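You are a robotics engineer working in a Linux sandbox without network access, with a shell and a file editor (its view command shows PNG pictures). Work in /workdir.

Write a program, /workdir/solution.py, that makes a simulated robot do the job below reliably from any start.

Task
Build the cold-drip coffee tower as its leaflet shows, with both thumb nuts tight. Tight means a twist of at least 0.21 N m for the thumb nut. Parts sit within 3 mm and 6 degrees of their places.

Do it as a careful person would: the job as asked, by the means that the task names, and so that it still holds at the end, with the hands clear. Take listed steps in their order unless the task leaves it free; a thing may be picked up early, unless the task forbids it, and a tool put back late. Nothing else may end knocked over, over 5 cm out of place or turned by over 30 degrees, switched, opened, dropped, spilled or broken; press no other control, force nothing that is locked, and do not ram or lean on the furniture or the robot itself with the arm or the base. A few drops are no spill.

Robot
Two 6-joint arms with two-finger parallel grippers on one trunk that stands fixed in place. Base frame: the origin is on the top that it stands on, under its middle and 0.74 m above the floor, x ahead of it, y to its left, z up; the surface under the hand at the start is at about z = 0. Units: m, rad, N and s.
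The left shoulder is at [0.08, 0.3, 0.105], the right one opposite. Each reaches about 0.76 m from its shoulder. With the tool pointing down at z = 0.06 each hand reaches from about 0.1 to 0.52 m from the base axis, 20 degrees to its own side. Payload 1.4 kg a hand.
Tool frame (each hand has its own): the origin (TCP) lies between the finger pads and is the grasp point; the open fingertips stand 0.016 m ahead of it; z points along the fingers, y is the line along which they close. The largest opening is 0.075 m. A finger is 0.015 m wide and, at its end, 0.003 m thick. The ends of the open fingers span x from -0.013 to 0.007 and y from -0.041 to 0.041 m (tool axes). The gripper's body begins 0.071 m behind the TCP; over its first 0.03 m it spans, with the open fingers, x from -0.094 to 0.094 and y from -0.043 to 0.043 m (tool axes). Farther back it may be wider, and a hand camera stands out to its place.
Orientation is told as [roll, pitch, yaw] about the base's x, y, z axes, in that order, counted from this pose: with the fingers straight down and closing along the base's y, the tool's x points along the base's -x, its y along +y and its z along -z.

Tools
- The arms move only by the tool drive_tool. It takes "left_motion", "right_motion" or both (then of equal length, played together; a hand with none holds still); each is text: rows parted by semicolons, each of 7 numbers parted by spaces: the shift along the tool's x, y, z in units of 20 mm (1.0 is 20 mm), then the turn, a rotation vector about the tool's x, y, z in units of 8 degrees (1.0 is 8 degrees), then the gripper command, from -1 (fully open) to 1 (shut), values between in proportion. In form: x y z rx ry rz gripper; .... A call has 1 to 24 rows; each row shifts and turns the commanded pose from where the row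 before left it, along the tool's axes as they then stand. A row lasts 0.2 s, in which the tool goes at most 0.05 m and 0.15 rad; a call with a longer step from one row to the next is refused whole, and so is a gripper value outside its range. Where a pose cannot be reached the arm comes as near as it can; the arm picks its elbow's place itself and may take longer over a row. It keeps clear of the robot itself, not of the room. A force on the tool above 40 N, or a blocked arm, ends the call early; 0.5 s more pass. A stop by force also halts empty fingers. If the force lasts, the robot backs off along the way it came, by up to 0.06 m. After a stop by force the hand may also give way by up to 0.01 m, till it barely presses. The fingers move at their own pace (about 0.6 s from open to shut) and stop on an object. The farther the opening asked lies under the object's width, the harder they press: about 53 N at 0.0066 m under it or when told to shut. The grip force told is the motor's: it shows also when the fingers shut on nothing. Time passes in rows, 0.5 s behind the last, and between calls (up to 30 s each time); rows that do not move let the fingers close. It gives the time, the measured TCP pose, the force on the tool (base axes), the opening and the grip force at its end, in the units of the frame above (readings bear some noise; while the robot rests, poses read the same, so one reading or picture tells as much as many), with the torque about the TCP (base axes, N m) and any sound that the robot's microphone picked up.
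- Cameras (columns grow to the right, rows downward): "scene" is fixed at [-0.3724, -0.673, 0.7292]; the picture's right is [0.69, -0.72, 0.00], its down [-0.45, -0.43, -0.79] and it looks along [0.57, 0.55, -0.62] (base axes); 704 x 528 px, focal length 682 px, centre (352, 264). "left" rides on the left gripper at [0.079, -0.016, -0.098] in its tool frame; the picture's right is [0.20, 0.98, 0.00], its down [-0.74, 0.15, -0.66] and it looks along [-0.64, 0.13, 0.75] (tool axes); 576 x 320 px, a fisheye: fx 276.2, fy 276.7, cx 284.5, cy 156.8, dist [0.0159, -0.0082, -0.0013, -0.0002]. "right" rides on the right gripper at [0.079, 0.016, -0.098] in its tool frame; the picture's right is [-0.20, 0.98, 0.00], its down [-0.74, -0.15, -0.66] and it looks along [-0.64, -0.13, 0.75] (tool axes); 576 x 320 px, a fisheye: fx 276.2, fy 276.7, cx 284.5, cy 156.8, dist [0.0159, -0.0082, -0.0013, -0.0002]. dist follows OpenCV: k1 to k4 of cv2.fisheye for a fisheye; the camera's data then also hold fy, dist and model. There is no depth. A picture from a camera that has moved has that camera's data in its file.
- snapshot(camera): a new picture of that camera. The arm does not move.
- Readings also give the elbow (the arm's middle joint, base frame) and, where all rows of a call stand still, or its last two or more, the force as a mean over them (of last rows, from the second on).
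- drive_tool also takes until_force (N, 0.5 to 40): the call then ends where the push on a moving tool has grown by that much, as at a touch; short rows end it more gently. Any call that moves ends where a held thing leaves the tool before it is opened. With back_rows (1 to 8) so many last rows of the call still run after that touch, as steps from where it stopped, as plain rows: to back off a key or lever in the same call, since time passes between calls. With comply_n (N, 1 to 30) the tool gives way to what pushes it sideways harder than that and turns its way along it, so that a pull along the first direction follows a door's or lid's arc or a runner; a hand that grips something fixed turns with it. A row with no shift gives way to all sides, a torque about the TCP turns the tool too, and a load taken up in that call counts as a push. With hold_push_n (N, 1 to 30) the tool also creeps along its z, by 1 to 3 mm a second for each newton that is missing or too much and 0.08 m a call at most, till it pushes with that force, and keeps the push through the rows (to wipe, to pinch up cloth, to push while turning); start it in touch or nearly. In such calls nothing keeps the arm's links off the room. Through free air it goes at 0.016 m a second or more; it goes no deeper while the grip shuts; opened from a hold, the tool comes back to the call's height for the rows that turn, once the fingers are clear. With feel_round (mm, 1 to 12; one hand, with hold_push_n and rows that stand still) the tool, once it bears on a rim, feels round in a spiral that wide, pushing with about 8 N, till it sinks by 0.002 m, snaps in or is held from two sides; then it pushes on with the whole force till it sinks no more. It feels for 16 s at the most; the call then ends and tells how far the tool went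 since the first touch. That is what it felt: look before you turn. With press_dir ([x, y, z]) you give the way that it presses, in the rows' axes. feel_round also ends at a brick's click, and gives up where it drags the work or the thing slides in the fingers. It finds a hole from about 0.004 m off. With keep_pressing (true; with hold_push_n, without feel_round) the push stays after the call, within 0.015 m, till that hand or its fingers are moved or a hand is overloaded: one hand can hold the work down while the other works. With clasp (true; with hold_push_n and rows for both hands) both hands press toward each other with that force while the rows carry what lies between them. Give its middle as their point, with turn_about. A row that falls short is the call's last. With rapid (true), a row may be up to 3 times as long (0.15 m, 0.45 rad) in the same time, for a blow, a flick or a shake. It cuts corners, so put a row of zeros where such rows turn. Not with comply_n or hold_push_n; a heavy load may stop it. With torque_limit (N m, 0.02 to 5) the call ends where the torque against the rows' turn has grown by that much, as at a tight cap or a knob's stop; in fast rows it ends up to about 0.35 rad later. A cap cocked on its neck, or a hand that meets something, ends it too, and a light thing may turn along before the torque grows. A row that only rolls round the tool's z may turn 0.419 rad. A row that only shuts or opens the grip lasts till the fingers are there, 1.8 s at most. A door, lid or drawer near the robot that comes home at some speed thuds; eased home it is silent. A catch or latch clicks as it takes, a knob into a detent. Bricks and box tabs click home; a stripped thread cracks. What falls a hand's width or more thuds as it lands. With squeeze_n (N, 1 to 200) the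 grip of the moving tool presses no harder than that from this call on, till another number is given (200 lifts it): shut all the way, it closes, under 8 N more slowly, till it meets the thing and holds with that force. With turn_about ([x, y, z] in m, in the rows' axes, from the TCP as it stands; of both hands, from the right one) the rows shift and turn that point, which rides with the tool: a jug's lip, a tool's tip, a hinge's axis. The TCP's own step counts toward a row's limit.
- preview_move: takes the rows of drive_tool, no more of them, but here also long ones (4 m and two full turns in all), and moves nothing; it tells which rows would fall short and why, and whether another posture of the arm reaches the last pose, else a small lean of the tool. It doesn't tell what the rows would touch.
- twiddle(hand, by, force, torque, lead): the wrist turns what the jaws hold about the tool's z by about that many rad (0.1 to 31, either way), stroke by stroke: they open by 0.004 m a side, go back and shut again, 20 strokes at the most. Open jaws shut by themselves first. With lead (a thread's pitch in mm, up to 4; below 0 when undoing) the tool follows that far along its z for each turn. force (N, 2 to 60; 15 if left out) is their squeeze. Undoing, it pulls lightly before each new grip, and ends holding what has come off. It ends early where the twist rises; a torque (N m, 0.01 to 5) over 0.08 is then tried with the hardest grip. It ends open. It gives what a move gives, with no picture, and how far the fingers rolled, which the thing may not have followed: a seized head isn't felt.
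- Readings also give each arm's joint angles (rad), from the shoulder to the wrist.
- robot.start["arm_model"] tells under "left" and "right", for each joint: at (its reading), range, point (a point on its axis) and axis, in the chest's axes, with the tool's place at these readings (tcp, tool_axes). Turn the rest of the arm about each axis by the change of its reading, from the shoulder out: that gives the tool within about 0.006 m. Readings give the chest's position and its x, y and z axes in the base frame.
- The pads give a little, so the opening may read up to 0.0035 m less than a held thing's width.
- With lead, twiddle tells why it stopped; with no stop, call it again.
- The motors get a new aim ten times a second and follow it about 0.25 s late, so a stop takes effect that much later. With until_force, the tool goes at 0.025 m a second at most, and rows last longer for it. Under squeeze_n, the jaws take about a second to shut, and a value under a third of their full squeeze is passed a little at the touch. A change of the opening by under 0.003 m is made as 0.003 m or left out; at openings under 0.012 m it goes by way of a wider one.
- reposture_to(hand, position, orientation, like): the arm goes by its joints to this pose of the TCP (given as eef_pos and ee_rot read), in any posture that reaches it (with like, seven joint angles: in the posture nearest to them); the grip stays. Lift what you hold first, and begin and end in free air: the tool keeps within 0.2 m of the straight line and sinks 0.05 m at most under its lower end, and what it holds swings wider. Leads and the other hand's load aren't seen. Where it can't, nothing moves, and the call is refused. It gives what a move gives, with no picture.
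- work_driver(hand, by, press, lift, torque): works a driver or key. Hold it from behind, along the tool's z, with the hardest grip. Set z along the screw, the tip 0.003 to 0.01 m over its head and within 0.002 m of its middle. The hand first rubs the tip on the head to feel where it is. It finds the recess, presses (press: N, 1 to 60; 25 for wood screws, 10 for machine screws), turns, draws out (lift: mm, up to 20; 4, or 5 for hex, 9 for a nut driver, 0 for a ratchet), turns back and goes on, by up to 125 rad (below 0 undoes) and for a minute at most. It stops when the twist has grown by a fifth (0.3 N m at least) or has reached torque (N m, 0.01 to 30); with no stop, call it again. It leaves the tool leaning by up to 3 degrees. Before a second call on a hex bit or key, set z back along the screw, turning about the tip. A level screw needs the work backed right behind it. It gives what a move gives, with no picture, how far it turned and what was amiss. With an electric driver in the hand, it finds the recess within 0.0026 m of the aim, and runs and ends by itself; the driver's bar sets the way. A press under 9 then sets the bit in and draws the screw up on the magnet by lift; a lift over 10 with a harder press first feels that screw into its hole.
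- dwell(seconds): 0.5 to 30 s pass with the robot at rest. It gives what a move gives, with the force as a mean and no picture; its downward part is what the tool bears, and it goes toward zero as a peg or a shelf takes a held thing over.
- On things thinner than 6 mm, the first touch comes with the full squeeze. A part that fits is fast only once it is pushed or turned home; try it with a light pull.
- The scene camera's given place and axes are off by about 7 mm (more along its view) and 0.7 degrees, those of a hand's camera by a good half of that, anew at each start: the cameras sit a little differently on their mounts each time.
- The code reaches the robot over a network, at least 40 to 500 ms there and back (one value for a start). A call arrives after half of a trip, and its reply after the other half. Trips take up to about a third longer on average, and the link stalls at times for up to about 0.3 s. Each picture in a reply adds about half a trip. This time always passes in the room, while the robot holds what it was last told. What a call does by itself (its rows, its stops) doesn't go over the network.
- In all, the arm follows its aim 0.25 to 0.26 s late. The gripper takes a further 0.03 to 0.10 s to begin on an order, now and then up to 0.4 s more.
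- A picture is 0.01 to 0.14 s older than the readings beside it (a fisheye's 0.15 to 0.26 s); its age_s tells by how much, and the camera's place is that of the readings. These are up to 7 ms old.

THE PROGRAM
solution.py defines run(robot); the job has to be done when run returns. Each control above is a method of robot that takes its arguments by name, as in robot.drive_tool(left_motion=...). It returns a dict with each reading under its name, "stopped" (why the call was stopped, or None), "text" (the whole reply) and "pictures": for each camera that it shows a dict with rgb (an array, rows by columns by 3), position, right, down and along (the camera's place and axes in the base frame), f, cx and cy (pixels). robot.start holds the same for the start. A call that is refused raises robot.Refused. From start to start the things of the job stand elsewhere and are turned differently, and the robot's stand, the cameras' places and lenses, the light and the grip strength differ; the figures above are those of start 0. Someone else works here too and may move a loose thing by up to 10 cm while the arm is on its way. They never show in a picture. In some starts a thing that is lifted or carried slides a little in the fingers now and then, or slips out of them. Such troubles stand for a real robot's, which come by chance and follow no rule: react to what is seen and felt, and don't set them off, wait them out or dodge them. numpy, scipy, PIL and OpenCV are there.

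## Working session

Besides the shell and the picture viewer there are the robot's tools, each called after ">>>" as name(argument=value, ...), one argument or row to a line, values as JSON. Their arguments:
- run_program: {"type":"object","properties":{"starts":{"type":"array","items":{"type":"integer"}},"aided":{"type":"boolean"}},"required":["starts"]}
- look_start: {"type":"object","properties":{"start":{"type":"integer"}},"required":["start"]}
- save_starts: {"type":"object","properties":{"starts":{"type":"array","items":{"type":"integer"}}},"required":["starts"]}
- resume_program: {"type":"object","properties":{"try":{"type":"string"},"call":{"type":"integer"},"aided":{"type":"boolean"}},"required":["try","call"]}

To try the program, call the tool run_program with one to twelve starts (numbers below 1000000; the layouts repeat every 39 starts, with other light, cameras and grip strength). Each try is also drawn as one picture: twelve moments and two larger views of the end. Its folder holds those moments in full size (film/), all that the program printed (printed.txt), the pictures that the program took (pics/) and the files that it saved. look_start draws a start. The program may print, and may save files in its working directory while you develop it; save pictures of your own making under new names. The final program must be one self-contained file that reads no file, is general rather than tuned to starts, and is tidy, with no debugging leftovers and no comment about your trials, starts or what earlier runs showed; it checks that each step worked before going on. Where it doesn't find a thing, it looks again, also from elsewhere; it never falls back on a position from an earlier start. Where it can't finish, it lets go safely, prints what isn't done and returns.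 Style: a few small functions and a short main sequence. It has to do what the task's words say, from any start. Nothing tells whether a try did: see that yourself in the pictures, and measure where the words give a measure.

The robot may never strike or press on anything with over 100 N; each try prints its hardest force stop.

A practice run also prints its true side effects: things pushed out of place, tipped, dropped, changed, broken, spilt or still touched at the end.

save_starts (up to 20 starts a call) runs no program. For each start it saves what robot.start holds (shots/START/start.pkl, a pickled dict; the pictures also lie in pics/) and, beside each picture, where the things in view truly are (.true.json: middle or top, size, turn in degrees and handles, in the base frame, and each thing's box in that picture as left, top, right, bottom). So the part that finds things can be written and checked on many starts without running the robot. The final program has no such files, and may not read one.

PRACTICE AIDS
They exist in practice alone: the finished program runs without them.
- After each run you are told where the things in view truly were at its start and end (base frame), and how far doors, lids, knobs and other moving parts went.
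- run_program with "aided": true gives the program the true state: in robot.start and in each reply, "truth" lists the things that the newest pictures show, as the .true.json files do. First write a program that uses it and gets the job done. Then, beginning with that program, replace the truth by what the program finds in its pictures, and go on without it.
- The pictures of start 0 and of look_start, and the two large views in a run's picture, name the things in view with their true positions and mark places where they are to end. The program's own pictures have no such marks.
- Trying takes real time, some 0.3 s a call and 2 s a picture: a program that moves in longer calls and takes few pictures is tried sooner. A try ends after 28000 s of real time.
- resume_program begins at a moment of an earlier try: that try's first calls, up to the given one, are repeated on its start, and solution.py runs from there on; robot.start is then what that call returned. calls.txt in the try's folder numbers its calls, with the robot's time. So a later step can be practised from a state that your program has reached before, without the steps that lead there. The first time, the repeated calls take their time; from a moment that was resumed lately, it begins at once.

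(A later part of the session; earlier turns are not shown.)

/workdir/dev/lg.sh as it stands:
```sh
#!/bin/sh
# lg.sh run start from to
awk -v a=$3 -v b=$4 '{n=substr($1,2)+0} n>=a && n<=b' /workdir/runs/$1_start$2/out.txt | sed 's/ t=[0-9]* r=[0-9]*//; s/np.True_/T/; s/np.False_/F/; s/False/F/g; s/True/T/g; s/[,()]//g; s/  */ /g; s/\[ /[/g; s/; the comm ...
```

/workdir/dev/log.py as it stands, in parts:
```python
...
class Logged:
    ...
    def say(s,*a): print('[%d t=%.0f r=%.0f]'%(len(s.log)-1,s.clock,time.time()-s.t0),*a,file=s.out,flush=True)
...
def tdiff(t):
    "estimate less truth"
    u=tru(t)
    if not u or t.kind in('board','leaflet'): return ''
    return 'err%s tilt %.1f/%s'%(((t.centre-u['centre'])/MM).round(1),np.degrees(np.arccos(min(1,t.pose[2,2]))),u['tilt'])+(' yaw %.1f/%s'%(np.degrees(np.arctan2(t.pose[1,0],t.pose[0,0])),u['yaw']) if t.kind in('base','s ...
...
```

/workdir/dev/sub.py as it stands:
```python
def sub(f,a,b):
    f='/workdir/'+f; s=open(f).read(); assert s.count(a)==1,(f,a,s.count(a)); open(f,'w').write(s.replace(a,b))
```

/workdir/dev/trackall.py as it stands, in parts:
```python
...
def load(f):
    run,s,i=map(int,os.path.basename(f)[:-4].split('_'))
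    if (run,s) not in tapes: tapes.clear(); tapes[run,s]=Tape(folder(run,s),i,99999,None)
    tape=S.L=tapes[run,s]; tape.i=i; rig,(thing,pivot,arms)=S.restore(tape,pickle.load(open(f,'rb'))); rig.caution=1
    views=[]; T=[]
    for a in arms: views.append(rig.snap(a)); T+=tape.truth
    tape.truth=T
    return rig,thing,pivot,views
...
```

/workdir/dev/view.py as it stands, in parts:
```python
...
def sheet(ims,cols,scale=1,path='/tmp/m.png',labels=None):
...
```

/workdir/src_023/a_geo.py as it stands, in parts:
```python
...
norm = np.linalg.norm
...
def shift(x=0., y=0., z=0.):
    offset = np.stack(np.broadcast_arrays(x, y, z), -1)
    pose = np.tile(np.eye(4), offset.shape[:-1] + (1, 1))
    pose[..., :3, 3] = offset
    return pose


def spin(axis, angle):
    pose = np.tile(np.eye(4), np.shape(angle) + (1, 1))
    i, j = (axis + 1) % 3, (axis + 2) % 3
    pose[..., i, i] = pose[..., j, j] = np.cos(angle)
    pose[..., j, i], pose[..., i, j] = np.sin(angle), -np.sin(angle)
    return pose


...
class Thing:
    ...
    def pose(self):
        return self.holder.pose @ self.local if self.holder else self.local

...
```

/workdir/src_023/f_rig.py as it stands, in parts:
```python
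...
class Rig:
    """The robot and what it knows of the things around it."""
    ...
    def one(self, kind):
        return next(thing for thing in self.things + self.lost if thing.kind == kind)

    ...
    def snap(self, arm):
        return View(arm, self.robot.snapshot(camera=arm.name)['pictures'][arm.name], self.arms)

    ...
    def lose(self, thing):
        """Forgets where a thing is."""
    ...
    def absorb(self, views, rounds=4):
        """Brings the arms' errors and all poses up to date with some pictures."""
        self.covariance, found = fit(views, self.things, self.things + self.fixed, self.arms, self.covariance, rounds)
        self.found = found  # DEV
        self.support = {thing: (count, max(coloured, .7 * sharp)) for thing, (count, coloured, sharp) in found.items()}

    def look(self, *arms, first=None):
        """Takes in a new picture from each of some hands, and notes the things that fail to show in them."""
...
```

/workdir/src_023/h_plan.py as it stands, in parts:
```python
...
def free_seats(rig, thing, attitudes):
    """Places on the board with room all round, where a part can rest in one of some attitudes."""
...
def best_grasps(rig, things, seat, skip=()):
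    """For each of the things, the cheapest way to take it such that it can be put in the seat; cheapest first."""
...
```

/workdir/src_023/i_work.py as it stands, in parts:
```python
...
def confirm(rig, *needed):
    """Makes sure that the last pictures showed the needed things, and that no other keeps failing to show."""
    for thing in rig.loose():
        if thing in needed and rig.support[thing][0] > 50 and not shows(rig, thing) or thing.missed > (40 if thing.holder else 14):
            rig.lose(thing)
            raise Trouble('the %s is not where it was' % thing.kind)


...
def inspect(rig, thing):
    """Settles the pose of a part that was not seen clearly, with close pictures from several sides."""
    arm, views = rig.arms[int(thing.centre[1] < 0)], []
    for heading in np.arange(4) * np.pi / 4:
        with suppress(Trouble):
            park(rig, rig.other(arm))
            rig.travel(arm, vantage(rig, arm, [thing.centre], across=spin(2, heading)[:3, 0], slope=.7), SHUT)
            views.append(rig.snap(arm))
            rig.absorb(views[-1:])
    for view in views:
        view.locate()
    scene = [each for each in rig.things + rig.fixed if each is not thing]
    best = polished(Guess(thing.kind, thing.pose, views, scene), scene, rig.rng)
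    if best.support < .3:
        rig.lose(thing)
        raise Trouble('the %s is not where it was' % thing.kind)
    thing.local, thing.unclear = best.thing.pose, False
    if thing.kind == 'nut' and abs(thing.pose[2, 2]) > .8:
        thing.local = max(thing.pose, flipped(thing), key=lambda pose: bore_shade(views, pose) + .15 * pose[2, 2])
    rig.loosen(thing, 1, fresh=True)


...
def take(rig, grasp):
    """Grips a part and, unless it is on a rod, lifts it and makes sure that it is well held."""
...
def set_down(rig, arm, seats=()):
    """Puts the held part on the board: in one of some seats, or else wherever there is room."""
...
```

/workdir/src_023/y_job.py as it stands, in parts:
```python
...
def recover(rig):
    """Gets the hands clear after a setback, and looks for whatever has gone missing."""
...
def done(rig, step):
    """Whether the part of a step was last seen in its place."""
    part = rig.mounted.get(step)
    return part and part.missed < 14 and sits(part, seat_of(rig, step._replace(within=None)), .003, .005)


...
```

```bash
cd /workdir && export OMP_NUM_THREADS=1 OPENBLAS_NUM_THREADS=1 && cat > /tmp/a.py <<'E'
import sys; sys.path.insert(0,'/workdir/dev')
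from rerun import *
ims=[];lab=[]
for s,I in (238,[312,314,323,324,341,342]),(265,[377,378]):
  d='/workdir/runs/023_start%d'%s; log=pickle.load(open(d+'/log.pkl','rb'))
  for i in I:
    if log[i][0]=='snapshot': ims.append(cv2.imread(d+'/v%04d.png'%i)[::-1,::-1,::-1]); lab.append('%d %d'%(s,i))
sheet(ims,2,1.2,'/tmp/a.png',lab)
E
python3 /tmp/a.py; ls dev; sed -n 128,228p src/a_geo.py
```

```text
atlook.py
audit.py
ba.py
cal0.py
carve.py
cases.py
dettest.py
dims.py
drift.py
dumpt.py
dumpv.py
e1.py
e2.py
e3.py
e4.py
entries.py
errmodel.py
errs.py
fake.py
fliptest.py
full.py
jumps.py
kin.py
layouts.py
leadfit.py
leads.py
leant.py
lg.sh
lock.py
log.py
modeltest.py
mot0.py
oor.py
oor2.py
plantest.py
prof.py
rel.py
replay.py
rerun.py
reviewtest.py
routebench.py
routes.py
seat.py
shadow.py
show.py
st.sh
strokes.py
sub.py
survey_opt.py
sweeps.py
sweeptab.py
tints.py
tr.py
trackall.py
trackpic.py
trackrep.py
trackrule.py
tracksyn.py
tracktest.py
vantest.py
view.py
x1.py
x19.py
x2.py
x3.py
x4.py
x5.py
    """Where a t^2 + 2 b t + c is negative."""
    root = np.sqrt(np.where(b * b > a * c, b * b - a * c, np.nan))
    return (-b - root) / a, (-b + root) / a


class Solid:
    """A simple body with a colour and points all over its surface."""

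    @cached_property
    def ball(self):
        centre = (self.points.min(0) + self.points.max(0)) / 2
        return centre, 1.03 * norm(self.points - centre, axis=1).max()


class Round(Solid):
    """A cylinder along z with an optional bore, given in mm."""

    def __init__(self, colour, radius, low, high, bore=0., x=0.):
        self.colour = colour
        self.radius, self.low, self.high, self.bore, self.x = np.array([radius, low, high, bore, x]) * MM
        levels = np.linspace(self.low, self.high, 2 + int((high - low) / 8))
        self.points = np.vstack([self.circle(self.radius, z, 8 * MM)[0] for z in levels])

    def circle(self, radius, z, gap):
        angle = np.linspace(0, 2 * np.pi, 4 * max(2, int(1.6 * radius / gap)), endpoint=False)
        cos, sin = np.cos(angle), np.sin(angle)
        return np.array([self.x + radius * cos, radius * sin, z + 0 * cos]).T, np.array([-sin, cos, 0 * cos]).T

    def distance(self, points):
        out = np.hypot(points[:, 0] - self.x, points[:, 1])
        side = np.maximum(out - self.radius, self.bore - out if self.bore else -1)
        end = np.maximum(self.low - points[:, 2], points[:, 2] - self.high)
        return np.where((side > 0) & (end > 0), np.hypot(side, end), np.maximum(side, end))

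    def hit(self, eye, rays):
        flat = eye[:2] - [self.x, 0]
        a, b, c = (rays[:, :2] ** 2).sum(1) + 1e-12, rays[:, :2] @ flat, flat @ flat
        ends = (np.array([[self.low], [self.high]]) - eye[2]) / (rays[:, 2] + 1e-12)
        near, far = span(a, b, c - self.radius ** 2)
        near, far = np.maximum(near, ends.min(0)), np.minimum(far, ends.max(0))
        if self.bore:
            enter, leave = span(a, b, c - self.bore ** 2)
            near = np.where((enter < near) & (near < leave), leave, near)
        return np.where((near < far) & (near > 0), near, np.inf)

    def edges(self, eye, gap):
        """Points and directions of the rims and sides that the eye sees; a brass top mirrors the room at a low angle."""
        mirrors = self.colour == 'brass' and self.radius > 5 * MM and 0 < unit(eye - [self.x, 0, self.high])[2] < .35
        lines = [self.circle(r, z, gap) for r in (self.radius, self.bore) if r for z in (self.low, self.high)[:2 - mirrors]]
        bearing = np.arctan2(eye[1], eye[0] - self.x)
        half = np.arccos(min(1, self.radius / np.hypot(eye[0] - self.x, eye[1])))
        sides = [[(self.x + self.radius * np.cos(angle), self.radius * np.sin(angle), z) for z in (self.low, self.high)]
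                 for angle in (bearing - half, bearing + half)]
        return lines + [segments(np.array(sides), gap)]


def segments(ends, gap):
    """Points along some straight lines, and the lines' directions there."""
    ways = ends[:, 1] - ends[:, 0]
    counts = 1 + (norm(ways, axis=1) / gap).astype(int)
    line = np.repeat(np.arange(len(ends)), counts)
    parts = (np.cumsum(counts)[line] - np.arange(len(line)) - .5) / counts[line]
    return ends[line, 0] + parts[:, None] * ways[line], unit(ways)[line]


class Hull(Solid):
    """The convex hull of corners given in mm."""

    def __init__(self, colour, corners):
        self.colour = colour
        hull = ConvexHull(np.array(corners) * MM)
        self.planes = np.unique(hull.equations.round(7), axis=0)
        self.lines = np.array([hull.points[np.intersect1d(hull.simplices[i], hull.simplices[j])]
                               for i, others in enumerate(hull.neighbors) for j in others
                               if i < j and hull.equations[i, :3] @ hull.equations[j, :3] < .999])
        grid = np.mgrid[tuple(slice(a, b, 8 * MM) for a, b in zip(hull.min_bound, hull.max_bound + 8 * MM))]
        grid = grid.reshape(3, -1).T
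        heights = grid @ self.planes[:, :3].T + self.planes[:, 3]
        faces = grid - heights.max(1)[:, None] * self.planes[heights.argmax(1), :3]
        faces = faces[(abs(heights.max(1)) < 4.1 * MM) & (self.distance(faces) < 1e-6)]
        self.points = np.vstack([hull.points, faces, segments(self.lines, 8 * MM)[0]])

    def distance(self, points):
        return (self.planes[:, :3] @ points.T + self.planes[:, 3:]).max(0)

    def hit(self, eye, rays):
        slope = self.planes[:, :3] @ rays.T + 1e-12
        reach = -(self.planes[:, :3] @ eye + self.planes[:, 3])[:, None] / slope
        near, far = np.where(slope < 0, reach, -np.inf).max(0), np.where(slope > 0, reach, np.inf).min(0)
        return np.where((near < far) & (near > 0), near, np.inf)

    def edges(self, eye, gap):
        return [segments(self.lines, gap)]


def box(colour, xs, ys, zs, bevels=((0, 0, 0),)):
    """A box whose corners are drawn in by each of the bevels."""
    return Hull(colour, [(xs[i] + dx * (1 - 2 * i), ys[j] + dy * (1 - 2 * j), zs[k] + dz * (1 - 2 * k))
                         for i, j, k in np.ndindex(2, 2, 2) for dx, dy, dz in bevels])
```

View /tmp/a.png

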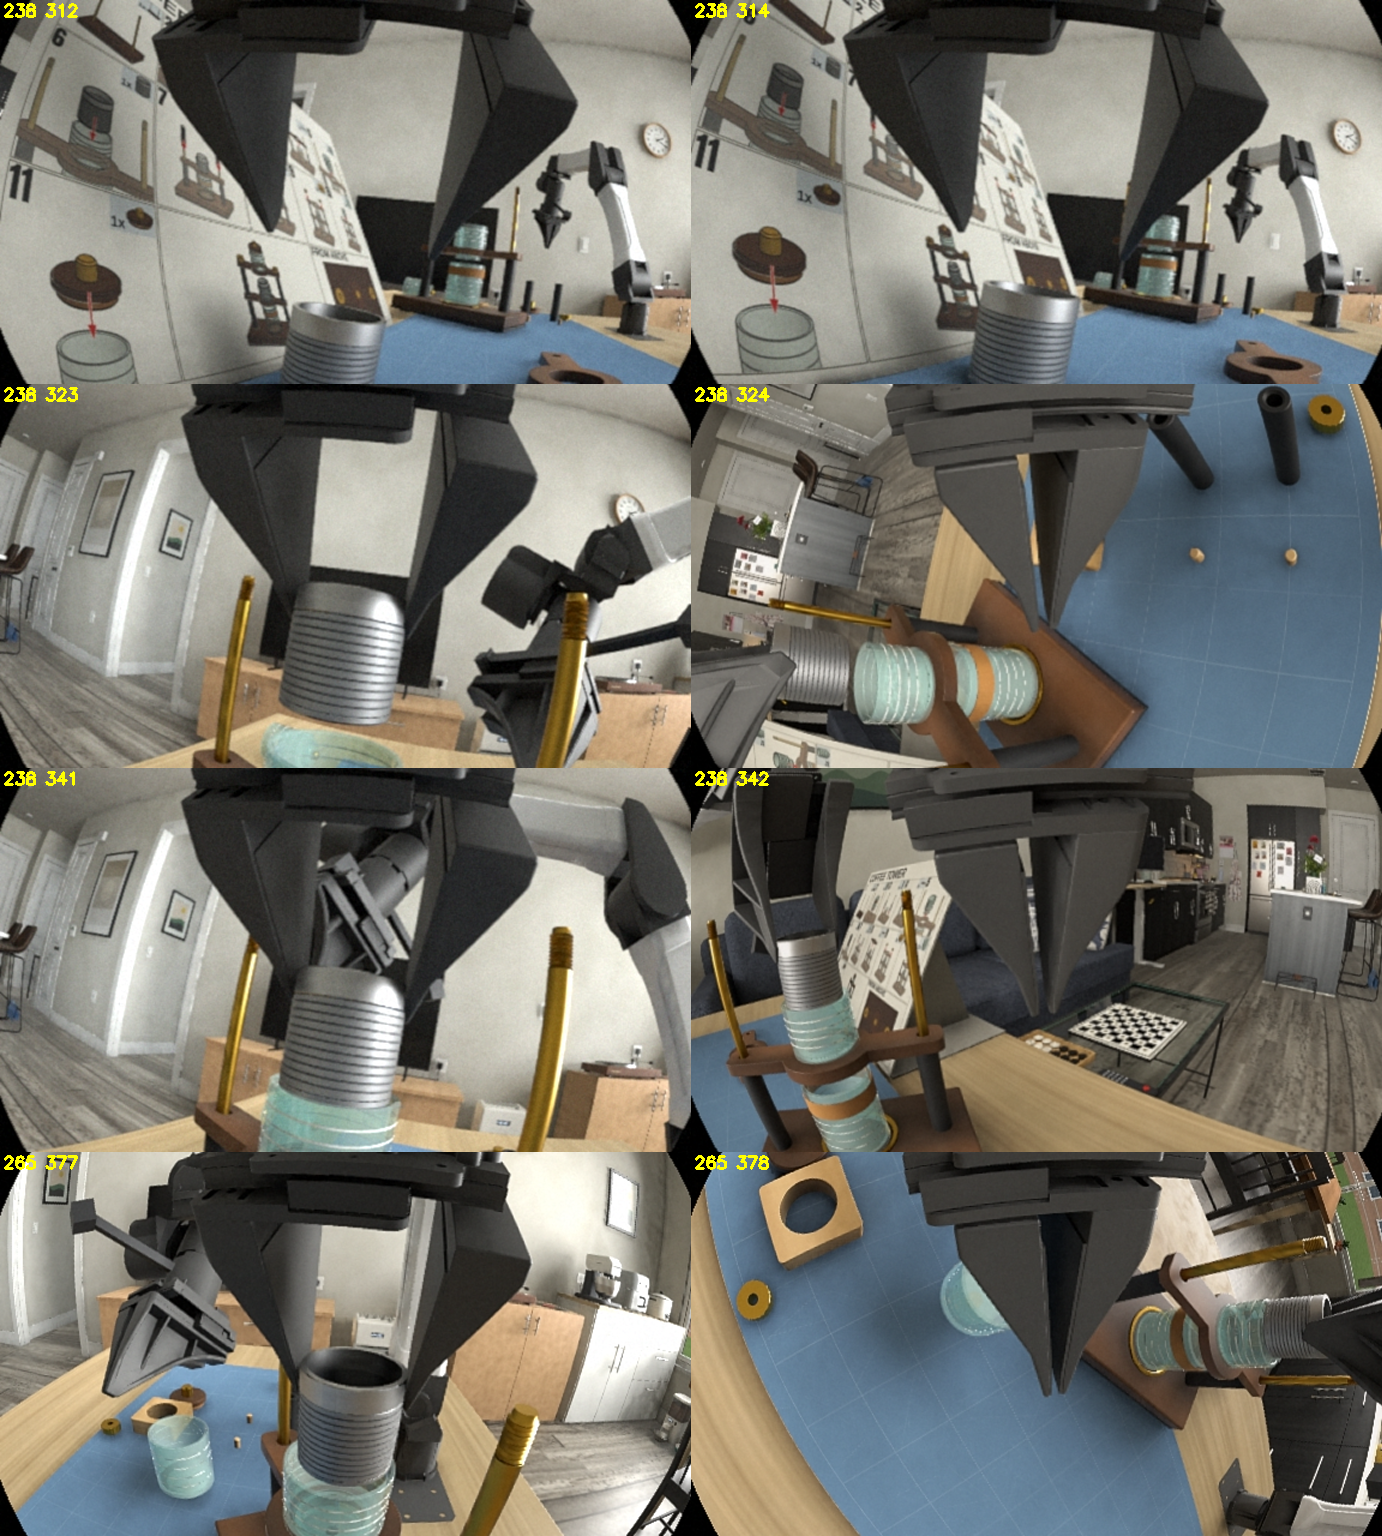

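```bash
cd /workdir && export OMP_NUM_THREADS=1 OPENBLAS_NUM_THREADS=1 && python3 - <<'E'
import sys; sys.path.insert(0,'dev')
from sub import sub
sub('src/i_work.py','''            views.append(rig.snap(arm))
            rig.absorb(views[-1:])
''','''            rig.look(arm, first=views.extend)
        thing.missed = 0
        confirm(rig)
''')
sub('src/y_job.py',"within=None)), .003, .005)","within=None)), .003 if step.within else .005, .005)")
E
cat > dev/x6.py <<'E'
def build(rig):
    t=rig.one('strainer')
    for k in range(2):
        seats=sorted(free_seats(rig,t,[spin(1,np.pi/2)]),key=lambda s:norm(s.centre-t.centre))
        g,seat=next((g,s) for s in seats for g in best_grasps(rig,[t],s) if g.cost<np.inf)
        take(rig,g)
        with suppress(Trouble): set_down(rig,g.arm,[seat])
        known=t.pose; say('KNOWN',t.pose[:3,2],tdiff(t))
        if t in rig.things: rig.lose(t)
        t.rested=None; recover(rig); say('FOUND',t.pose[:3,2],tdiff(t)); V=[]; real=Rig.snap
        Rig.snap=lambda rig,arm:(V.append(real(rig,arm)),V[-1])[1]
        inspect(rig,t); Rig.snap=real; say('INSPECTED',t.pose[:3,2],tdiff(t))
        if t.pose[:3,2]@known[:3,2]<0: t.local=t.pose@shift(*t.middle)@spin(0,np.pi)@shift(*-t.middle)
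        pickle.dump((t.pose,[dict(rgb=v.rgb,pose=v.pose,focal=v.focal,centre=v.centre,lens=v.lens) for v in V]),open('lying%d.pkl'%k,'wb'))
def finish(rig): pass
E
./mk.sh x6
```

```text
(no output)
```

>>> run_program(
  starts=[228,238,265,254],
  aided=true,
)

```text
start 228: the program ran to its end; ended at 444 s after 217 calls; force stops 0; side effects: none; picture: runs/024_start228/film.png
truly, at the start (base frame, m): tower base middle [0.321, -0.042, 0.12], turned -172.0 degrees; coffee carafe middle [0.151, -0.114, 0.039], turned 71.0 degrees; spacer tube middle [0.235, -0.28, 0.05], turned -90.0 degrees; spacer tube middle [0.3, -0.28, 0.05], turned -90.0 degrees; spacer tube middle [0.235, -0.34, 0.05], turned -90.0 degrees; spacer tube middle [0.3, -0.34, 0.05], turned -90.0 degrees; tower shelf middle [0.193, 0.19, 0.015], turned -67.0 degrees; tower shelf middle [0.32, 0.15, 0.015], turned -90.0 degrees; grounds cylinder middle [0.419, -0.166, 0.037], turned -178.0 degrees; coffee strainer middle [0.441, 0.239, 0.033], turned 24.0 degrees; water flask middle [0.496, -0.277, 0.05], turned 40.0 degrees; flask lid middle [0.403, -0.478, 0.025], turned 92.0 degrees; thumb nut middle [0.189, -0.491, 0.017], turned -155.0 degrees; thumb nut middle [0.497, -0.376, 0.017], turned -32.0 degrees; blue work board middle [0.335, -0.11, 0.016], turned -90.0 degrees; coffee tower leaflet middle [0.603, 0.17, 0.133], turned -90.0 degrees
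truly, at the end (base frame, m): tower base middle [0.321, -0.042, 0.12], turned -172.0 degrees; coffee carafe middle [0.151, -0.114, 0.039], turned 71.0 degrees; spacer tube middle [0.235, -0.28, 0.05], turned -90.0 degrees; spacer tube middle [0.3, -0.28, 0.05], turned -90.0 degrees; spacer tube middle [0.3, -0.34, 0.05], turned -90.0 degrees; tower shelf middle [0.193, 0.19, 0.015], turned -67.0 degrees; tower shelf middle [0.32, 0.15, 0.015], turned -90.0 degrees; grounds cylinder middle [0.419, -0.166, 0.037], turned -178.0 degrees; coffee strainer middle [0.451, 0.238, 0.031], turned 134.0 degrees; water flask middle [0.496, -0.277, 0.05], turned 40.0 degrees; flask lid middle [0.403, -0.478, 0.025], turned 92.0 degrees; thumb nut middle [0.189, -0.491, 0.017], turned -155.0 degrees; thumb nut middle [0.497, -0.376, 0.017], turned -32.0 degrees
Not done: carafe, tube, tube, shelf, grounds, strainer, tube, tube, shelf, nut, nut, flask, lid.

start 238: the program ran to its end; ended at 442 s after 215 calls; force stops 0; side effects: none; picture: runs/024_start238/film.png
truly, at the start (base frame, m): tower base middle [0.432, -0.162, 0.12], turned -23.0 degrees; coffee carafe middle [0.231, -0.135, 0.043], turned 9.0 degrees; spacer tube middle [0.235, -0.28, 0.05], turned -90.0 degrees; spacer tube middle [0.3, -0.28, 0.05], turned -90.0 degrees; spacer tube middle [0.235, -0.34, 0.05], turned -90.0 degrees; spacer tube middle [0.3, -0.34, 0.05], turned -90.0 degrees; tower shelf middle [0.192, 0.111, 0.015], turned 94.0 degrees; tower shelf middle [0.32, 0.15, 0.015], turned -90.0 degrees; grounds cylinder middle [0.171, -0.042, 0.037], turned -99.0 degrees; coffee strainer middle [0.462, 0.246, 0.033], turned -144.0 degrees; water flask middle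 [0.559, -0.475, 0.029], turned -93.0 degrees; flask lid middle [0.265, -0.504, 0.025], turned -133.0 degrees; thumb nut middle [0.199, -0.382, 0.017], turned 149.0 degrees; thumb nut middle [0.41, -0.406, 0.017], turned -45.0 degrees; blue work board middle [0.335, -0.11, 0.016], turned -90.0 degrees; coffee tower leaflet middle [0.603, 0.17, 0.133], turned -90.0 degrees
truly, at the end (base frame, m): tower base middle [0.432, -0.162, 0.12], turned -23.0 degrees; coffee carafe middle [0.231, -0.135, 0.043], turned 9.0 degrees; spacer tube middle [0.235, -0.28, 0.05], turned -90.0 degrees; spacer tube middle [0.3, -0.28, 0.05], turned -90.0 degrees; spacer tube middle [0.235, -0.34, 0.05], turned -90.0 degrees; spacer tube middle [0.3, -0.34, 0.05], turned -90.0 degrees; tower shelf middle [0.192, 0.111, 0.015], turned 94.0 degrees; tower shelf middle [0.32, 0.15, 0.015], turned -90.0 degrees; grounds cylinder middle [0.171, -0.042, 0.037], turned -99.0 degrees; coffee strainer middle [0.426, 0.223, 0.031], turned 157.0 degrees; water flask middle [0.559, -0.475, 0.029], turned -93.0 degrees; flask lid middle [0.265, -0.504, 0.025], turned -133.0 degrees; thumb nut middle [0.199, -0.382, 0.017], turned 149.0 degrees
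Not done: carafe, tube, tube, shelf, grounds, strainer, tube, tube, shelf, nut, nut, flask, lid.

start 265: the program ran to its end; ended at 338 s after 150 calls; force stops 0; side effects: none; picture: runs/024_start265/film.png
truly, at the start (base frame, m): tower base middle [0.167, -0.092, 0.12], turned 118.0 degrees; coffee carafe middle [0.37, -0.087, 0.043], turned -76.0 degrees; spacer tube middle [0.214, -0.298, 0.05], turned -92.0 degrees; spacer tube middle [0.279, -0.3, 0.05], turned -92.0 degrees; spacer tube middle [0.212, -0.358, 0.05], turned -92.0 degrees; spacer tube middle [0.277, -0.36, 0.05], turned -92.0 degrees; tower shelf middle [0.188, 0.139, 0.015], turned 48.0 degrees; tower shelf middle [0.366, 0.299, 0.015], turned 5.0 degrees; grounds cylinder middle [0.481, -0.192, 0.037], turned 30.0 degrees; coffee strainer middle [0.391, 0.19, 0.033], turned -19.0 degrees; water flask middle [0.308, -0.205, 0.05], turned 88.0 degrees; flask lid middle [0.383, -0.39, 0.025], turned -80.0 degrees; thumb nut middle [0.24, -0.476, 0.017], turned -8.0 degrees; thumb nut middle [0.456, -0.282, 0.017], turned 131.0 degrees; blue work board middle [0.319, -0.131, 0.016], turned -92.0 degrees; coffee tower leaflet middle [0.603, 0.17, 0.133], turned -90.0 degrees
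truly, at the end (base frame, m): tower base middle [0.167, -0.092, 0.12], turned 118.0 degrees; coffee carafe middle [0.37, -0.087, 0.043], turned -76.0 degrees; spacer tube middle [0.214, -0.298, 0.05], turned -92.0 degrees; spacer tube middle [0.279, -0.3, 0.05], turned -92.0 degrees; spacer tube middle [0.212, -0.358, 0.05], turned -92.0 degrees; spacer tube middle [0.277, -0.36, 0.05], turned -92.0 degrees; tower shelf middle [0.188, 0.139, 0.015], turned 48.0 degrees; tower shelf middle [0.366, 0.299, 0.015], turned 5.0 degrees; grounds cylinder middle [0.481, -0.192, 0.037], turned 30.0 degrees; coffee strainer middle [0.451, 0.205, 0.033], turned -14.0 degrees; water flask middle [0.308, -0.205, 0.05], turned 88.0 degrees; flask lid middle [0.383, -0.39, 0.025], turned -80.0 degrees; thumb nut middle [0.24, -0.476, 0.017], turned -8.0 degrees
Giving up: the strainer slid in the fingers.
Not done: carafe, tube, tube, shelf, grounds, strainer, tube, tube, shelf, nut, nut, flask, lid.

start 254: the program ran to its end; ended at 229 s after 123 calls; force stops 0; side effects: none; picture: runs/024_start254/film.png
truly, at the start (base frame, m): tower base middle [0.281, 0.124, 0.12], turned -79.0 degrees; coffee carafe middle [0.432, 0.238, 0.043], turned -172.0 degrees; spacer tube middle [0.231, -0.083, 0.05], turned -90.0 degrees; spacer tube middle [0.296, -0.084, 0.05], turned -90.0 degrees; spacer tube middle [0.231, -0.143, 0.05], turned -90.0 degrees; spacer tube middle [0.296, -0.144, 0.05], turned -90.0 degrees; tower shelf middle [0.217, 0.347, 0.015], turned -90.0 degrees; tower shelf middle [0.317, 0.346, 0.015], turned -90.0 degrees; grounds cylinder middle [0.28, 0.486, 0.037], turned -22.0 degrees; coffee strainer middle [0.455, 0.475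, 0.033], turned -126.0 degrees; water flask middle [0.488, 0.078, 0.05], turned -43.0 degrees; flask lid middle [0.361, -0.031, 0.025], turned 86.0 degrees; thumb nut middle [0.304, -0.308, 0.017], turned -93.0 degrees; thumb nut middle [0.159, -0.151, 0.012], turned 80.0 degrees; coffee tower leaflet middle [0.603, 0.37, 0.133], turned -90.0 degrees; blue work board middle [0.331, 0.086, 0.016], turned -90.0 degrees
truly, at the end (base frame, m): tower base middle [0.281, 0.124, 0.12], turned -79.0 degrees; coffee carafe middle [0.432, 0.238, 0.043], turned -172.0 degrees; spacer tube middle [0.231, -0.083, 0.05], turned -90.0 degrees; spacer tube middle [0.296, -0.084, 0.05], turned -90.0 degrees; spacer tube middle [0.231, -0.143, 0.05], turned -90.0 degrees; spacer tube middle [0.296, -0.144, 0.05], turned -90.0 degrees; tower shelf middle [0.217, 0.347, 0.015], turned -90.0 degrees; tower shelf middle [0.317, 0.346, 0.015], turned -90.0 degrees; grounds cylinder middle [0.28, 0.486, 0.037], turned -22.0 degrees; coffee strainer middle [0.452, 0.463, 0.031], turned 32.0 degrees; water flask middle [0.488, 0.078, 0.05], turned -43.0 degrees; flask lid middle [0.361, -0.031, 0.025], turned 86.0 degrees; thumb nut middle [0.304, -0.308, 0.017], turned -93.0 degrees; thumb nut middle [0.159, -0.152, 0.012], turned 80.0 degrees
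Giving up: the strainer is not in sight.
Not done: carafe, tube, tube, shelf, grounds, strainer, tube, tube, shelf, nut, nut, flask, lid.
```

```bash
cd /workdir && for s in 228 238 265 254; do echo == $s; grep "KNOWN\|FOUND\|INSPECTED\|PRINT\|LOSE" runs/024_start$s/out.txt | cut -c1-170; ls runs/024_start$s/*.pkl | tr '\n' ' '; done; dev/lg.sh 024 265 100 150 170 | grep -v "creep 0" | tail -32
```

```text
== 228
[69 t=122 r=390] KNOWN [0.1114 0.9937 0.0076] err[-11.1  16.7   2.9] tilt 89.6/90
[69 t=122 r=390] LOSE strainer 0 (np.int64(102), np.float64(0.6893318938020807)) err[-11.1  16.7   2.9] tilt 89.6/90
[119 t=220 r=535] FOUND [0.0819 0.9957 0.0422] err[-11.1  15.5   2.2] tilt 87.6/90
[128 t=266 r=583]  INSPECTED strainer err[-10.8  16.6   1.7] tilt 87.4/90
[128 t=266 r=583] INSPECTED [0.0848 0.9953 0.0458] err[-10.8  16.6   1.7] tilt 87.4/90
[151 t=293 r=634] KNOWN [0.7111 0.7031 0.0067] err[-9.9 15.6  1.9] tilt 89.6/90
[151 t=293 r=634] LOSE strainer 0 (np.int64(141), np.float64(0.6539716096493202)) err[-9.9 15.6  1.9] tilt 89.6/90
[205 t=395 r=765] FOUND [0.6957 0.7179 0.0233] err[-9.9 13.9  2.2] tilt 88.7/90
[215 t=434 r=808]  INSPECTED strainer err[-9.3 15.3  1.8] tilt 92.6/90
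[215 t=434 r=808] INSPECTED [ 0.7248  0.6875 -0.0449] err[-9.3 15.3  1.8] tilt 92.6/90
[217 t=444 r=817] PRINT Not done: carafe, tube, tube, shelf, grounds, strainer, tube, tube, shelf, nut, nut, flask, lid. 
runs/024_start228/ck_0.pkl runs/024_start228/log.pkl runs/024_start228/lying0.pkl runs/024_start228/lying1.pkl == 238
[71 t=126 r=374] KNOWN [-0.6483 -0.7613  0.0154] err[ 1.1 -3.9  0.3] tilt 89.1/90
[71 t=126 r=374] LOSE strainer 0 (np.int64(132), np.float64(0.5452274076381249)) err[ 1.1 -3.9  0.3] tilt 89.1/90
[123 t=233 r=508] FOUND [ 0.6363  0.7714 -0.002 ] err[ 1.6 -3.3 -0.6] tilt 90.1/90
[131 t=256 r=535]  INSPECTED strainer err[ 1.5 -3.   0.5] tilt 87.9/90
[131 t=256 r=535] INSPECTED [-0.6413 -0.7664  0.0365] err[ 1.5 -3.   0.5] tilt 87.9/90
[153 t=290 r=597] KNOWN [-0.4086 -0.9127 -0.0001] err[ 0.5 -2.9  0.9] tilt 90.0/91
[153 t=290 r=597] LOSE strainer 0 (np.int64(111), np.float64(0.5878127768255261)) err[ 0.5 -2.9  0.9] tilt 90.0/91
[204 t=393 r=735] FOUND [0.4106 0.9117 0.0126] err[ 0.9 -3.  -0.2] tilt 89.3/91
[213 t=434 r=779]  INSPECTED strainer err[ 0.2 -3.2  0.5] tilt 89.6/91
[213 t=434 r=779] INSPECTED [-0.4087 -0.9127  0.0073] err[ 0.2 -3.2  0.5] tilt 89.6/91
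[215 t=442 r=787] PRINT Not done: carafe, tube, tube, shelf, grounds, strainer, tube, tube, shelf, nut, nut, flask, lid. 
runs/024_start238/ck_0.pkl runs/024_start238/log.pkl runs/024_start238/lying0.pkl runs/024_start238/lying1.pkl == 265
[63 t=132 r=365] KNOWN [ 0.0374 -0.0226  0.999 ] err[-4.1 -5.5 93.5] tilt 2.5/0
[63 t=132 r=365] LOSE strainer 0 (np.int64(150), np.float64(0.7527469772572708)) err[-4.1 -5.5 93.5] tilt 2.5/0
[121 t=261 r=534] FOUND [-0.0001 -0.0003  1.    ] err[-1.5 -6.2 -0.5] tilt 0.0/0
[130 t=295 r=573]  INSPECTED strainer err[-1.7 -6.9 -0.3] tilt 0.0/0
[130 t=295 r=573] INSPECTED [-0.0001 -0.      1.    ] err[-1.7 -6.9 -0.3] tilt 0.0/0
[146 t=323 r=624] PRINT Giving up: the strainer slid in the fingers. 
[150 t=338 r=637] PRINT Not done: carafe, tube, tube, shelf, grounds, strainer, tube, tube, shelf, nut, nut, flask, lid. 
runs/024_start265/ck_0.pkl runs/024_start265/log.pkl runs/024_start265/lying0.pkl == 254
[67 t=120 r=382] KNOWN [-0.5245  0.8513 -0.0126] err[ 5.5 -2.6  2.6] tilt 90.7/91
[67 t=120 r=382] LOSE strainer 0 (np.int64(137), np.float64(0.5663521222672417)) err[ 5.5 -2.6  2.6] tilt 90.7/91
[123 t=229 r=532] PRINT Giving up: the strainer is not in sight. 
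[123 t=229 r=532] PRINT Not done: carafe, tube, tube, shelf, grounds, strainer, tube, tube, shelf, nut, nut, flask, lid. 
runs/024_start254/ck_0.pkl runs/024_start254/log.pkl [121] STOCK lost [] board 0.78 ; leaflet 0.59 ; base 0.67 err[-4.4 -4.2 0.3] tilt 0.1/0 yaw -62.4/118.0; shelf 0.73 err[-1.4 -5.2 -0.1] tilt 16.7/16 yaw 4.4/5.0; shelf 0.
[121] FOUND [-0.0001 -0.0003 1. ] err[-1.5 -6.2 -0.5] tilt 0.0/0
[121] INSPECT strainer err[-1.5 -6.2 -0.5] tilt 0.0/0
[124] look l strainer 124/0.43 err[-1.8 -6.1 -0.7] tilt 0.1/0
[126] look l strainer 105/0.46 err[-1.9 -6.1 -0.9] tilt 0.2/0
[128] look l strainer 92/0.52 err[-2. -6.1 -1.1] tilt 0.2/0
[130] look l strainer 87/0.46 err[-2. -6.2 -1.3] tilt 0.3/0
[130] INSPECTED strainer err[-1.7 -6.9 -0.3] tilt 0.0/0
[130] INSPECTED [-0.0001 -0. 1. ] err[-1.7 -6.9 -0.3] tilt 0.0/0
[130] TAKE strainer left cost 4.6 at [0.8195 -4.6478 47.2656] t 50
[131] grip l 63.4 -> 63.0 0.1
[133] look l strainer 99/0.58 err[-2.2 -7.1 -0.7] tilt 2.7/0
[134] slide miss [0.4 -1.9 0.8] F [0.5 0.6 2.7]
[135] look l strainer 96/0.57 err[-2.1 -7.6 -0.7] tilt 2.8/0
[136] slide miss [-1.3 -0.9 1.1] F [-0.2 -0.6 2.2]
[137] creep 1 miss [[0.8 0.1 -0.9]]
[138] look l strainer 124/0.58 err[-2. -7.3 -1. ] tilt 2.7/0
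[139] grip l 0.0 -> 41.6 59.9
[140] slide miss [-0.4 1. -1.4] F [-0.7 0.4 -2.9]
[141] look l strainer 88/0.68 err[5.9 3.1 -10.6] tilt 25.7/1
[142] slide miss [-3.3 -1.7 -0.9] F [1.7 -1.1 3.7]
[142] RELEASE off [-3.8 17.7 -8.3 22.6 3.4 -0.2]
[143] grip l 63.4 -> 63.7 0.1
[146] look lr strainer 96/0.53 err[-0.9 -7.1 -1.5] tilt 2.9/0
[146] PRINT Giving up: the strainer slid in the fingers. 
[148] grip l 4.0 -> 3.9 0.1
[150] PRINT Not done: carafe tube tube shelf grounds strainer tube tube shelf nut nut flask lid. 
```

```bash
cd /workdir && ls && cat mk.sh && wc -l src/*.py && diff -r src src_023 | head -100
```

```text
__pycache__
cases
dev
found
mk.sh
pics
runs
shots
solution.py
src
src_017
src_018
src_019
src_020
src_021
src_022
src_023
start0
tk0
tk1
#!/bin/sh
# mk.sh [experiment] : builds solution.py
cd /workdir
if [ -n "$1" ]; then cat src/[a-z]_*.py dev/log.py dev/$1.py > solution.py; else cat src/[a-z]_*.py | grep -v '# DEV' > solution.py; fi
   263 src/a_geo.py
    52 src/b_shapes.py
   234 src/c_arm.py
   170 src/d_see.py
   121 src/e_fit.py
   223 src/f_rig.py
   240 src/g_find.py
   210 src/h_plan.py
   275 src/i_work.py
   102 src/j_nuts.py
   148 src/y_job.py
    14 src/z_run.py
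  2052 total
diff -r src/i_work.py src_023/i_work.py
57,59c57,58
<             rig.look(arm, first=views.extend)
<         thing.missed = 0
<         confirm(rig)
---
>             views.append(rig.snap(arm))
>             rig.absorb(views[-1:])
diff -r src/y_job.py src_023/y_job.py
136c136
<     return part and part.missed < 14 and sits(part, seat_of(rig, step._replace(within=None)), .003 if step.within else .005, .005)
---
>     return part and part.missed < 14 and sits(part, seat_of(rig, step._replace(within=None)), .003, .005)
```

```bash
cd /workdir && export OMP_NUM_THREADS=1 OPENBLAS_NUM_THREADS=1 && ./mk.sh full && (timeout 300 python3 dev/fake.py 33 x19 2>&1 | tail -15); cat dev/log.py dev/full.py; grep -n "# DEV" src/*.py | wc -l
```

```text
The tower is built.
1159.1999999999973 63.497292041778564 698


import pickle, time, traceback, json, os
CAP=[3300]
class Logged:
    """dev only: logs every call and keeps the pictures"""
    def __init__(s,robot):
        s.robot=robot; s.start=robot.start; s.Refused=robot.Refused; s.truth=robot.start.get('truth'); s.t0=time.time()
        s.log=[('start',{},dict(robot.start,pictures={c:dict(p,rgb=None) for c,p in robot.start.get('pictures',{}).items()}),None)]; s.out=open('out.txt','w'); s.clock=0
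        for c,p in robot.start.get('pictures',{}).items(): cv2.imwrite('s_%s.png'%c,p['rgb'][...,::-1])
    def say(s,*a): print('[%d t=%.0f r=%.0f]'%(len(s.log)-1,s.clock,time.time()-s.t0),*a,file=s.out,flush=True)
    def __getattr__(s,name):
        def call(**k):
            if s.clock>CAP[0]: raise TimeoutError('dev cap')
            r=getattr(s.robot,name)(**k); s.truth=r.get('truth',s.truth); s.clock=r.get('clock',s.clock)
            for c,p in r.get('pictures',{}).items(): cv2.imwrite('v%04d.png'%len(s.log),p['rgb'][...,::-1])
            s.log.append((name,k,dict(r,pictures={c:dict(p,rgb=None) for c,p in r.get('pictures',{}).items()}),None))
            ex=[l for l in r['text'].split('\n') if l and not l.startswith(('left_','right_','chest','clock','taken','left joints allow','right joints allow','head pan'))]
            if ex: s.say('   #',name,ex)
            return r
        return call
    def save(s): pickle.dump(s.log,open('log.pkl','wb'))
KINDS={'tower base':'base','coffee carafe':'carafe','spacer tube':'tube','tower shelf':'shelf','grounds cylinder':'grounds','coffee strainer':'strainer','water flask':'flask','flask lid':'lid','thumb nut':'nut','blue work board':'board','coffee tower leaflet':'leaflet'}
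def true_things(truth):
    out=[]
    for t in truth:
        if t['name'] not in KINDS: continue
        k=KINDS[t['name']]; yaw=t['yaw']*DEG+(np.pi/2 if k in('board','leaflet') else 0)
        out.append(Thing(k,shift(*t['centre'])@spin(2,yaw)@shift(z=-t['size'][2]/2))); out[-1].truth=t
    return out
def mmdeg(p): return (step_of(p)/np.repeat([MM,DEG],3)).round(1).tolist()
def tru(t):
    T=[u for u in (L.truth or []) if KINDS.get(u['name'])==t.kind]
    return min(T,key=lambda u:norm(t.centre-u['centre']),default=None)
def tdiff(t):
    "estimate less truth"
    u=tru(t)
    if not u or t.kind in('board','leaflet'): return ''
    return 'err%s tilt %.1f/%s'%(((t.centre-u['centre'])/MM).round(1),np.degrees(np.arccos(min(1,t.pose[2,2]))),u['tilt'])+(' yaw %.1f/%s'%(np.degrees(np.arctan2(t.pose[1,0],t.pose[0,0])),u['yaw']) if t.kind in('base','shelf') else '')
def toff(rig,t):
    u,b=tru(t),tru(rig.one('base'))
    return 'true%s'%((rig.one('base').pose[:3,:2].T@(np.array(u['centre'])-b['centre']))/MM).round(1) if u and b else ''
FOCUS=[None]
def last(): return [e[2] for e in L.log[-30:] if 'left_force' in e[2]][-1]
def trace():
    G=globals()
    def wrap(owner,name,after,before=None):
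        f=getattr(owner,name) if owner else G[name]
        def g(*a,**k):
            n=len(L.log)
            if before: before(*a,**k)
            r=f(*a,**k)
            if after: after(r,len(L.log)-n,*a,**k)
            return r
        setattr(owner,name,g) if owner else G.__setitem__(name,g)
    def looked(r,n,rig,*arms,**k):
        t=FOCUS[0]; b=rig.one('base'); s=lambda t:'%d/%.2f'%rig.support.get(t,(0,0))
        if t is None: return
        rel=inv(b.pose)@t.pose; near=abs(rel[1,3])<.02 and abs(rel[0,3])<.1
        say('  look',''.join(a.name[0] for a in arms),t.kind,s(t),tdiff(t),*(('| at',(rel[:3,3]/MM).round(1),'lean',(rel[:2,2]/DEG).round(1),'yaw %.1f'%np.degrees(np.arctan(rel[1,0]/rel[0,0])) if t.kind=='shelf' else '','| base',s(b),tdiff(b)) if near else ()),
            *['MISS %s %.0f %s'%(x.kind,x.missed,s(x)) for x in rig.things if x.missed>4 and x.kind not in FIXTURES])
    def stroked(r,n,rig,arm,nut,*a,**k):
        e=[e[2] for e in L.log[-n:-1] if e[0]=='drive_tool'][-1]; u=tru(nut) or {}; b=tru(nut.holder) or {}
        say('  STROKE %.0f'%np.degrees(rig.turned),'firm' if a[1] else 'free','z %.2f'%(nut.local[2,3]/MM),'w',e[arm.name+'_gripper_width'],e[arm.name+'_grasp_force'],'F',e[arm.name+'_force'],'M',e[arm.name+'_wrist_torque'][2],'before: nut',u.get('centre'),u.get('yaw'),'base',b.get('centre'),b.get('yaw'),b.get('tilt'),'TW',(np.array(rig.twists[1:])*100).round().astype(int).tolist() if a[1] else '')
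    def stock(r,n,rig,*a): say('STOCK lost',[t.kind for t in rig.lost],'; '.join('%s %.2f%s %s'%(t.kind,rig.support.get(t,(0,0))[1],'?'*int(t.unclear),tdiff(t)) for t in rig.things))
    wrap(Rig,'look',looked)
    wrap(Rig,'creep',lambda r,n,rig,arm,goal,pts,tol:say('  creep',n,'miss',((carry(arm.pose@inv(goal),np.array(pts))-pts)/MM).round(1).tolist()))
    wrap(Rig,'slide',lambda r,n,rig,arm,goal,**k:say('  slide miss',((arm.pose-goal)[:3,3]/MM).round(1),'F',last()[arm.name+'_force']))
    wrap(Rig,'grip',lambda r,n,rig,arm,o,**k:say('  grip',arm.name[0],'%.1f -> %.1f'%(o/MM,arm.width/MM),last()[arm.name+'_grasp_force']))
    wrap(Rig,'lose',None,lambda rig,t:say('LOSE',t.kind,t.missed,rig.support.get(t),tdiff(t)))
    wrap(None,'take',lambda r,n,rig,g:say('  held off plan',mmdeg(g.thing.local@g.pose)),lambda rig,g:(FOCUS.__setitem__(0,g.thing),say('TAKE',g.thing.kind,g.arm.name,'cost %.1f'%g.cost,'at',g.pose[:3,3]/MM,'t %.0f'%np.degrees(np.arccos(-g.pose[2,2])))))
    wrap(None,'enter',lambda r,n,*a:say(' ENTERED',r),lambda rig,arm,seat,turn,drop,*a:say(' ENTER',seat.kind,'drop',drop))
    wrap(None,'release',None,lambda rig,arm,pose:say(' RELEASE off',mmdeg(inv(pose)@arm.held.pose)))
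    wrap(None,'set_down',None,lambda *a:say('SET DOWN'))
    wrap(None,'inspect',lambda r,n,rig,t:say(' INSPECTED',t.kind,tdiff(t)),lambda rig,t:say('INSPECT',t.kind,tdiff(t)))
    wrap(None,'sweep',lambda r,n,*a:say(' SWEEP %.0f'%np.degrees(r[0]),r[1].name,'t %.0f'%np.degrees(np.arccos(-r[2][2,2]))))
    wrap(None,'stroke',stroked); wrap(None,'search',stock)
    if 'centre' in G: wrap(None,'centre',lambda r,n,rig,v,i:say(' CENTRED',*['%s %s %s'%(t.kind,(off_axis(rig,t)/MM).round(1),toff(rig,t)) for t in (v,i)]),lambda rig,v,i:(FOCUS.__setitem__(0,v),say('CENTRE',*['%s %s %s'%(t.kind,(off_axis(rig,t)/MM).round(1),toff(rig,t)) for t in (v,i)])))
    wrap(None,'recover',None,lambda rig:say('RECOVER',rig.setbacks))
    wrap(None,'review',lambda r,n,rig:say('REVIEW',r,'; '.join('%s %s m%.0f'%(p.kind,((p.local[:3,3]/MM)-[s.x,0,s.seat]).round(1),p.missed) for s,p in rig.mounted.items())))
    def persisted(r,n,rig,action,subject):
        PARTS.append((action.__name__,r)); say('DONE',action.__name__,subject.kind,'setbacks',rig.setbacks,tdiff(r),(r.local[:3,3]/MM).round(1)); checkpoint(rig,len(PARTS))
    wrap(None,'persist',persisted); wrap(None,'take_stock',lambda r,n,rig:checkpoint(rig,0))
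    G['print']=lambda *a,**k:(PRINT(*a,**k),k or say('PRINT',*a,traceback.format_exc() if isinstance(__import__('sys').exc_info()[1],ValueError) else ''))
PARTS=[]; PRINT=print
def checkpoint(rig,tag):
    memo={}
    def enc(o):
        if isinstance(o,(Arm,Thing,Rig)):
            if id(o) not in memo:
                memo[id(o)]=[type(o).__name__,None]; memo[id(o)][1]={k:enc(v) for k,v in vars(o).items() if k not in('solids','points','middle','robot','guesses','found')}
            return ('@',id(o))
        if isinstance(o,Step): return ('S',list(o))
        if isinstance(o,Grasp): return ('G',[enc(x) for x in o])
        if isinstance(o,(list,tuple)): return ('L',[enc(x) for x in o])
        if isinstance(o,dict): return ('D',[(enc(k),enc(v)) for k,v in o.items()])
        return o
    root=enc([rig,PARTS]); pickle.dump((root,memo,len(L.log)-1),open('ck_%s.pkl'%tag,'wb')); say('CHECKPOINT',tag,'cpu %.0f'%time.process_time(),'MB',__import__('resource').getrusage(0).ru_maxrss//1024); L.save()
def restore(robot,data):
    root,memo,_=data; objs={i:object.__new__(globals()[c]) for i,(c,_) in memo.items()}
    def dec(o):
        if not isinstance(o,tuple): return o
        return objs[o[1]] if o[0]=='@' else Step(*o[1]) if o[0]=='S' else Grasp(*map(dec,o[1])) if o[0]=='G' else [dec(x) for x in o[1]] if o[0]=='L' else {dec(k):dec(v) for k,v in o[1]}
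    for i,(c,v) in memo.items():
        if c in('Thing','Seat'): Thing.__init__(objs[i],v['kind'],None)
        vars(objs[i]).update({k:dec(x) for k,x in v.items()})
    rig,parts=dec(root); rig.robot=robot; rig.mounted={}; rig.support={k:tuple(v) for k,v in rig.support.items()}; return rig,parts
def resumed(data):
    "makes run() go on from a checkpoint"
    G=globals(); rig,parts=restore(L,data); real,todo=G['persist'],list(parts); PARTS.extend(parts)
    Rig.__init__=lambda self,robot:vars(self).update(vars(rig)); G['take_stock']=lambda rig:None
    G['persist']=lambda *a:todo.pop(0)[1] if todo else real(*a)
main=final=run
def run(robot):
    global say, L
    np.set_printoptions(precision=4,suppress=True,linewidth=200)
    L=Logged(robot); say=L.say
    try: trace(); main(L)
    except Exception: say(traceback.format_exc()); PRINT('CRASH')
    L.save()

5
```

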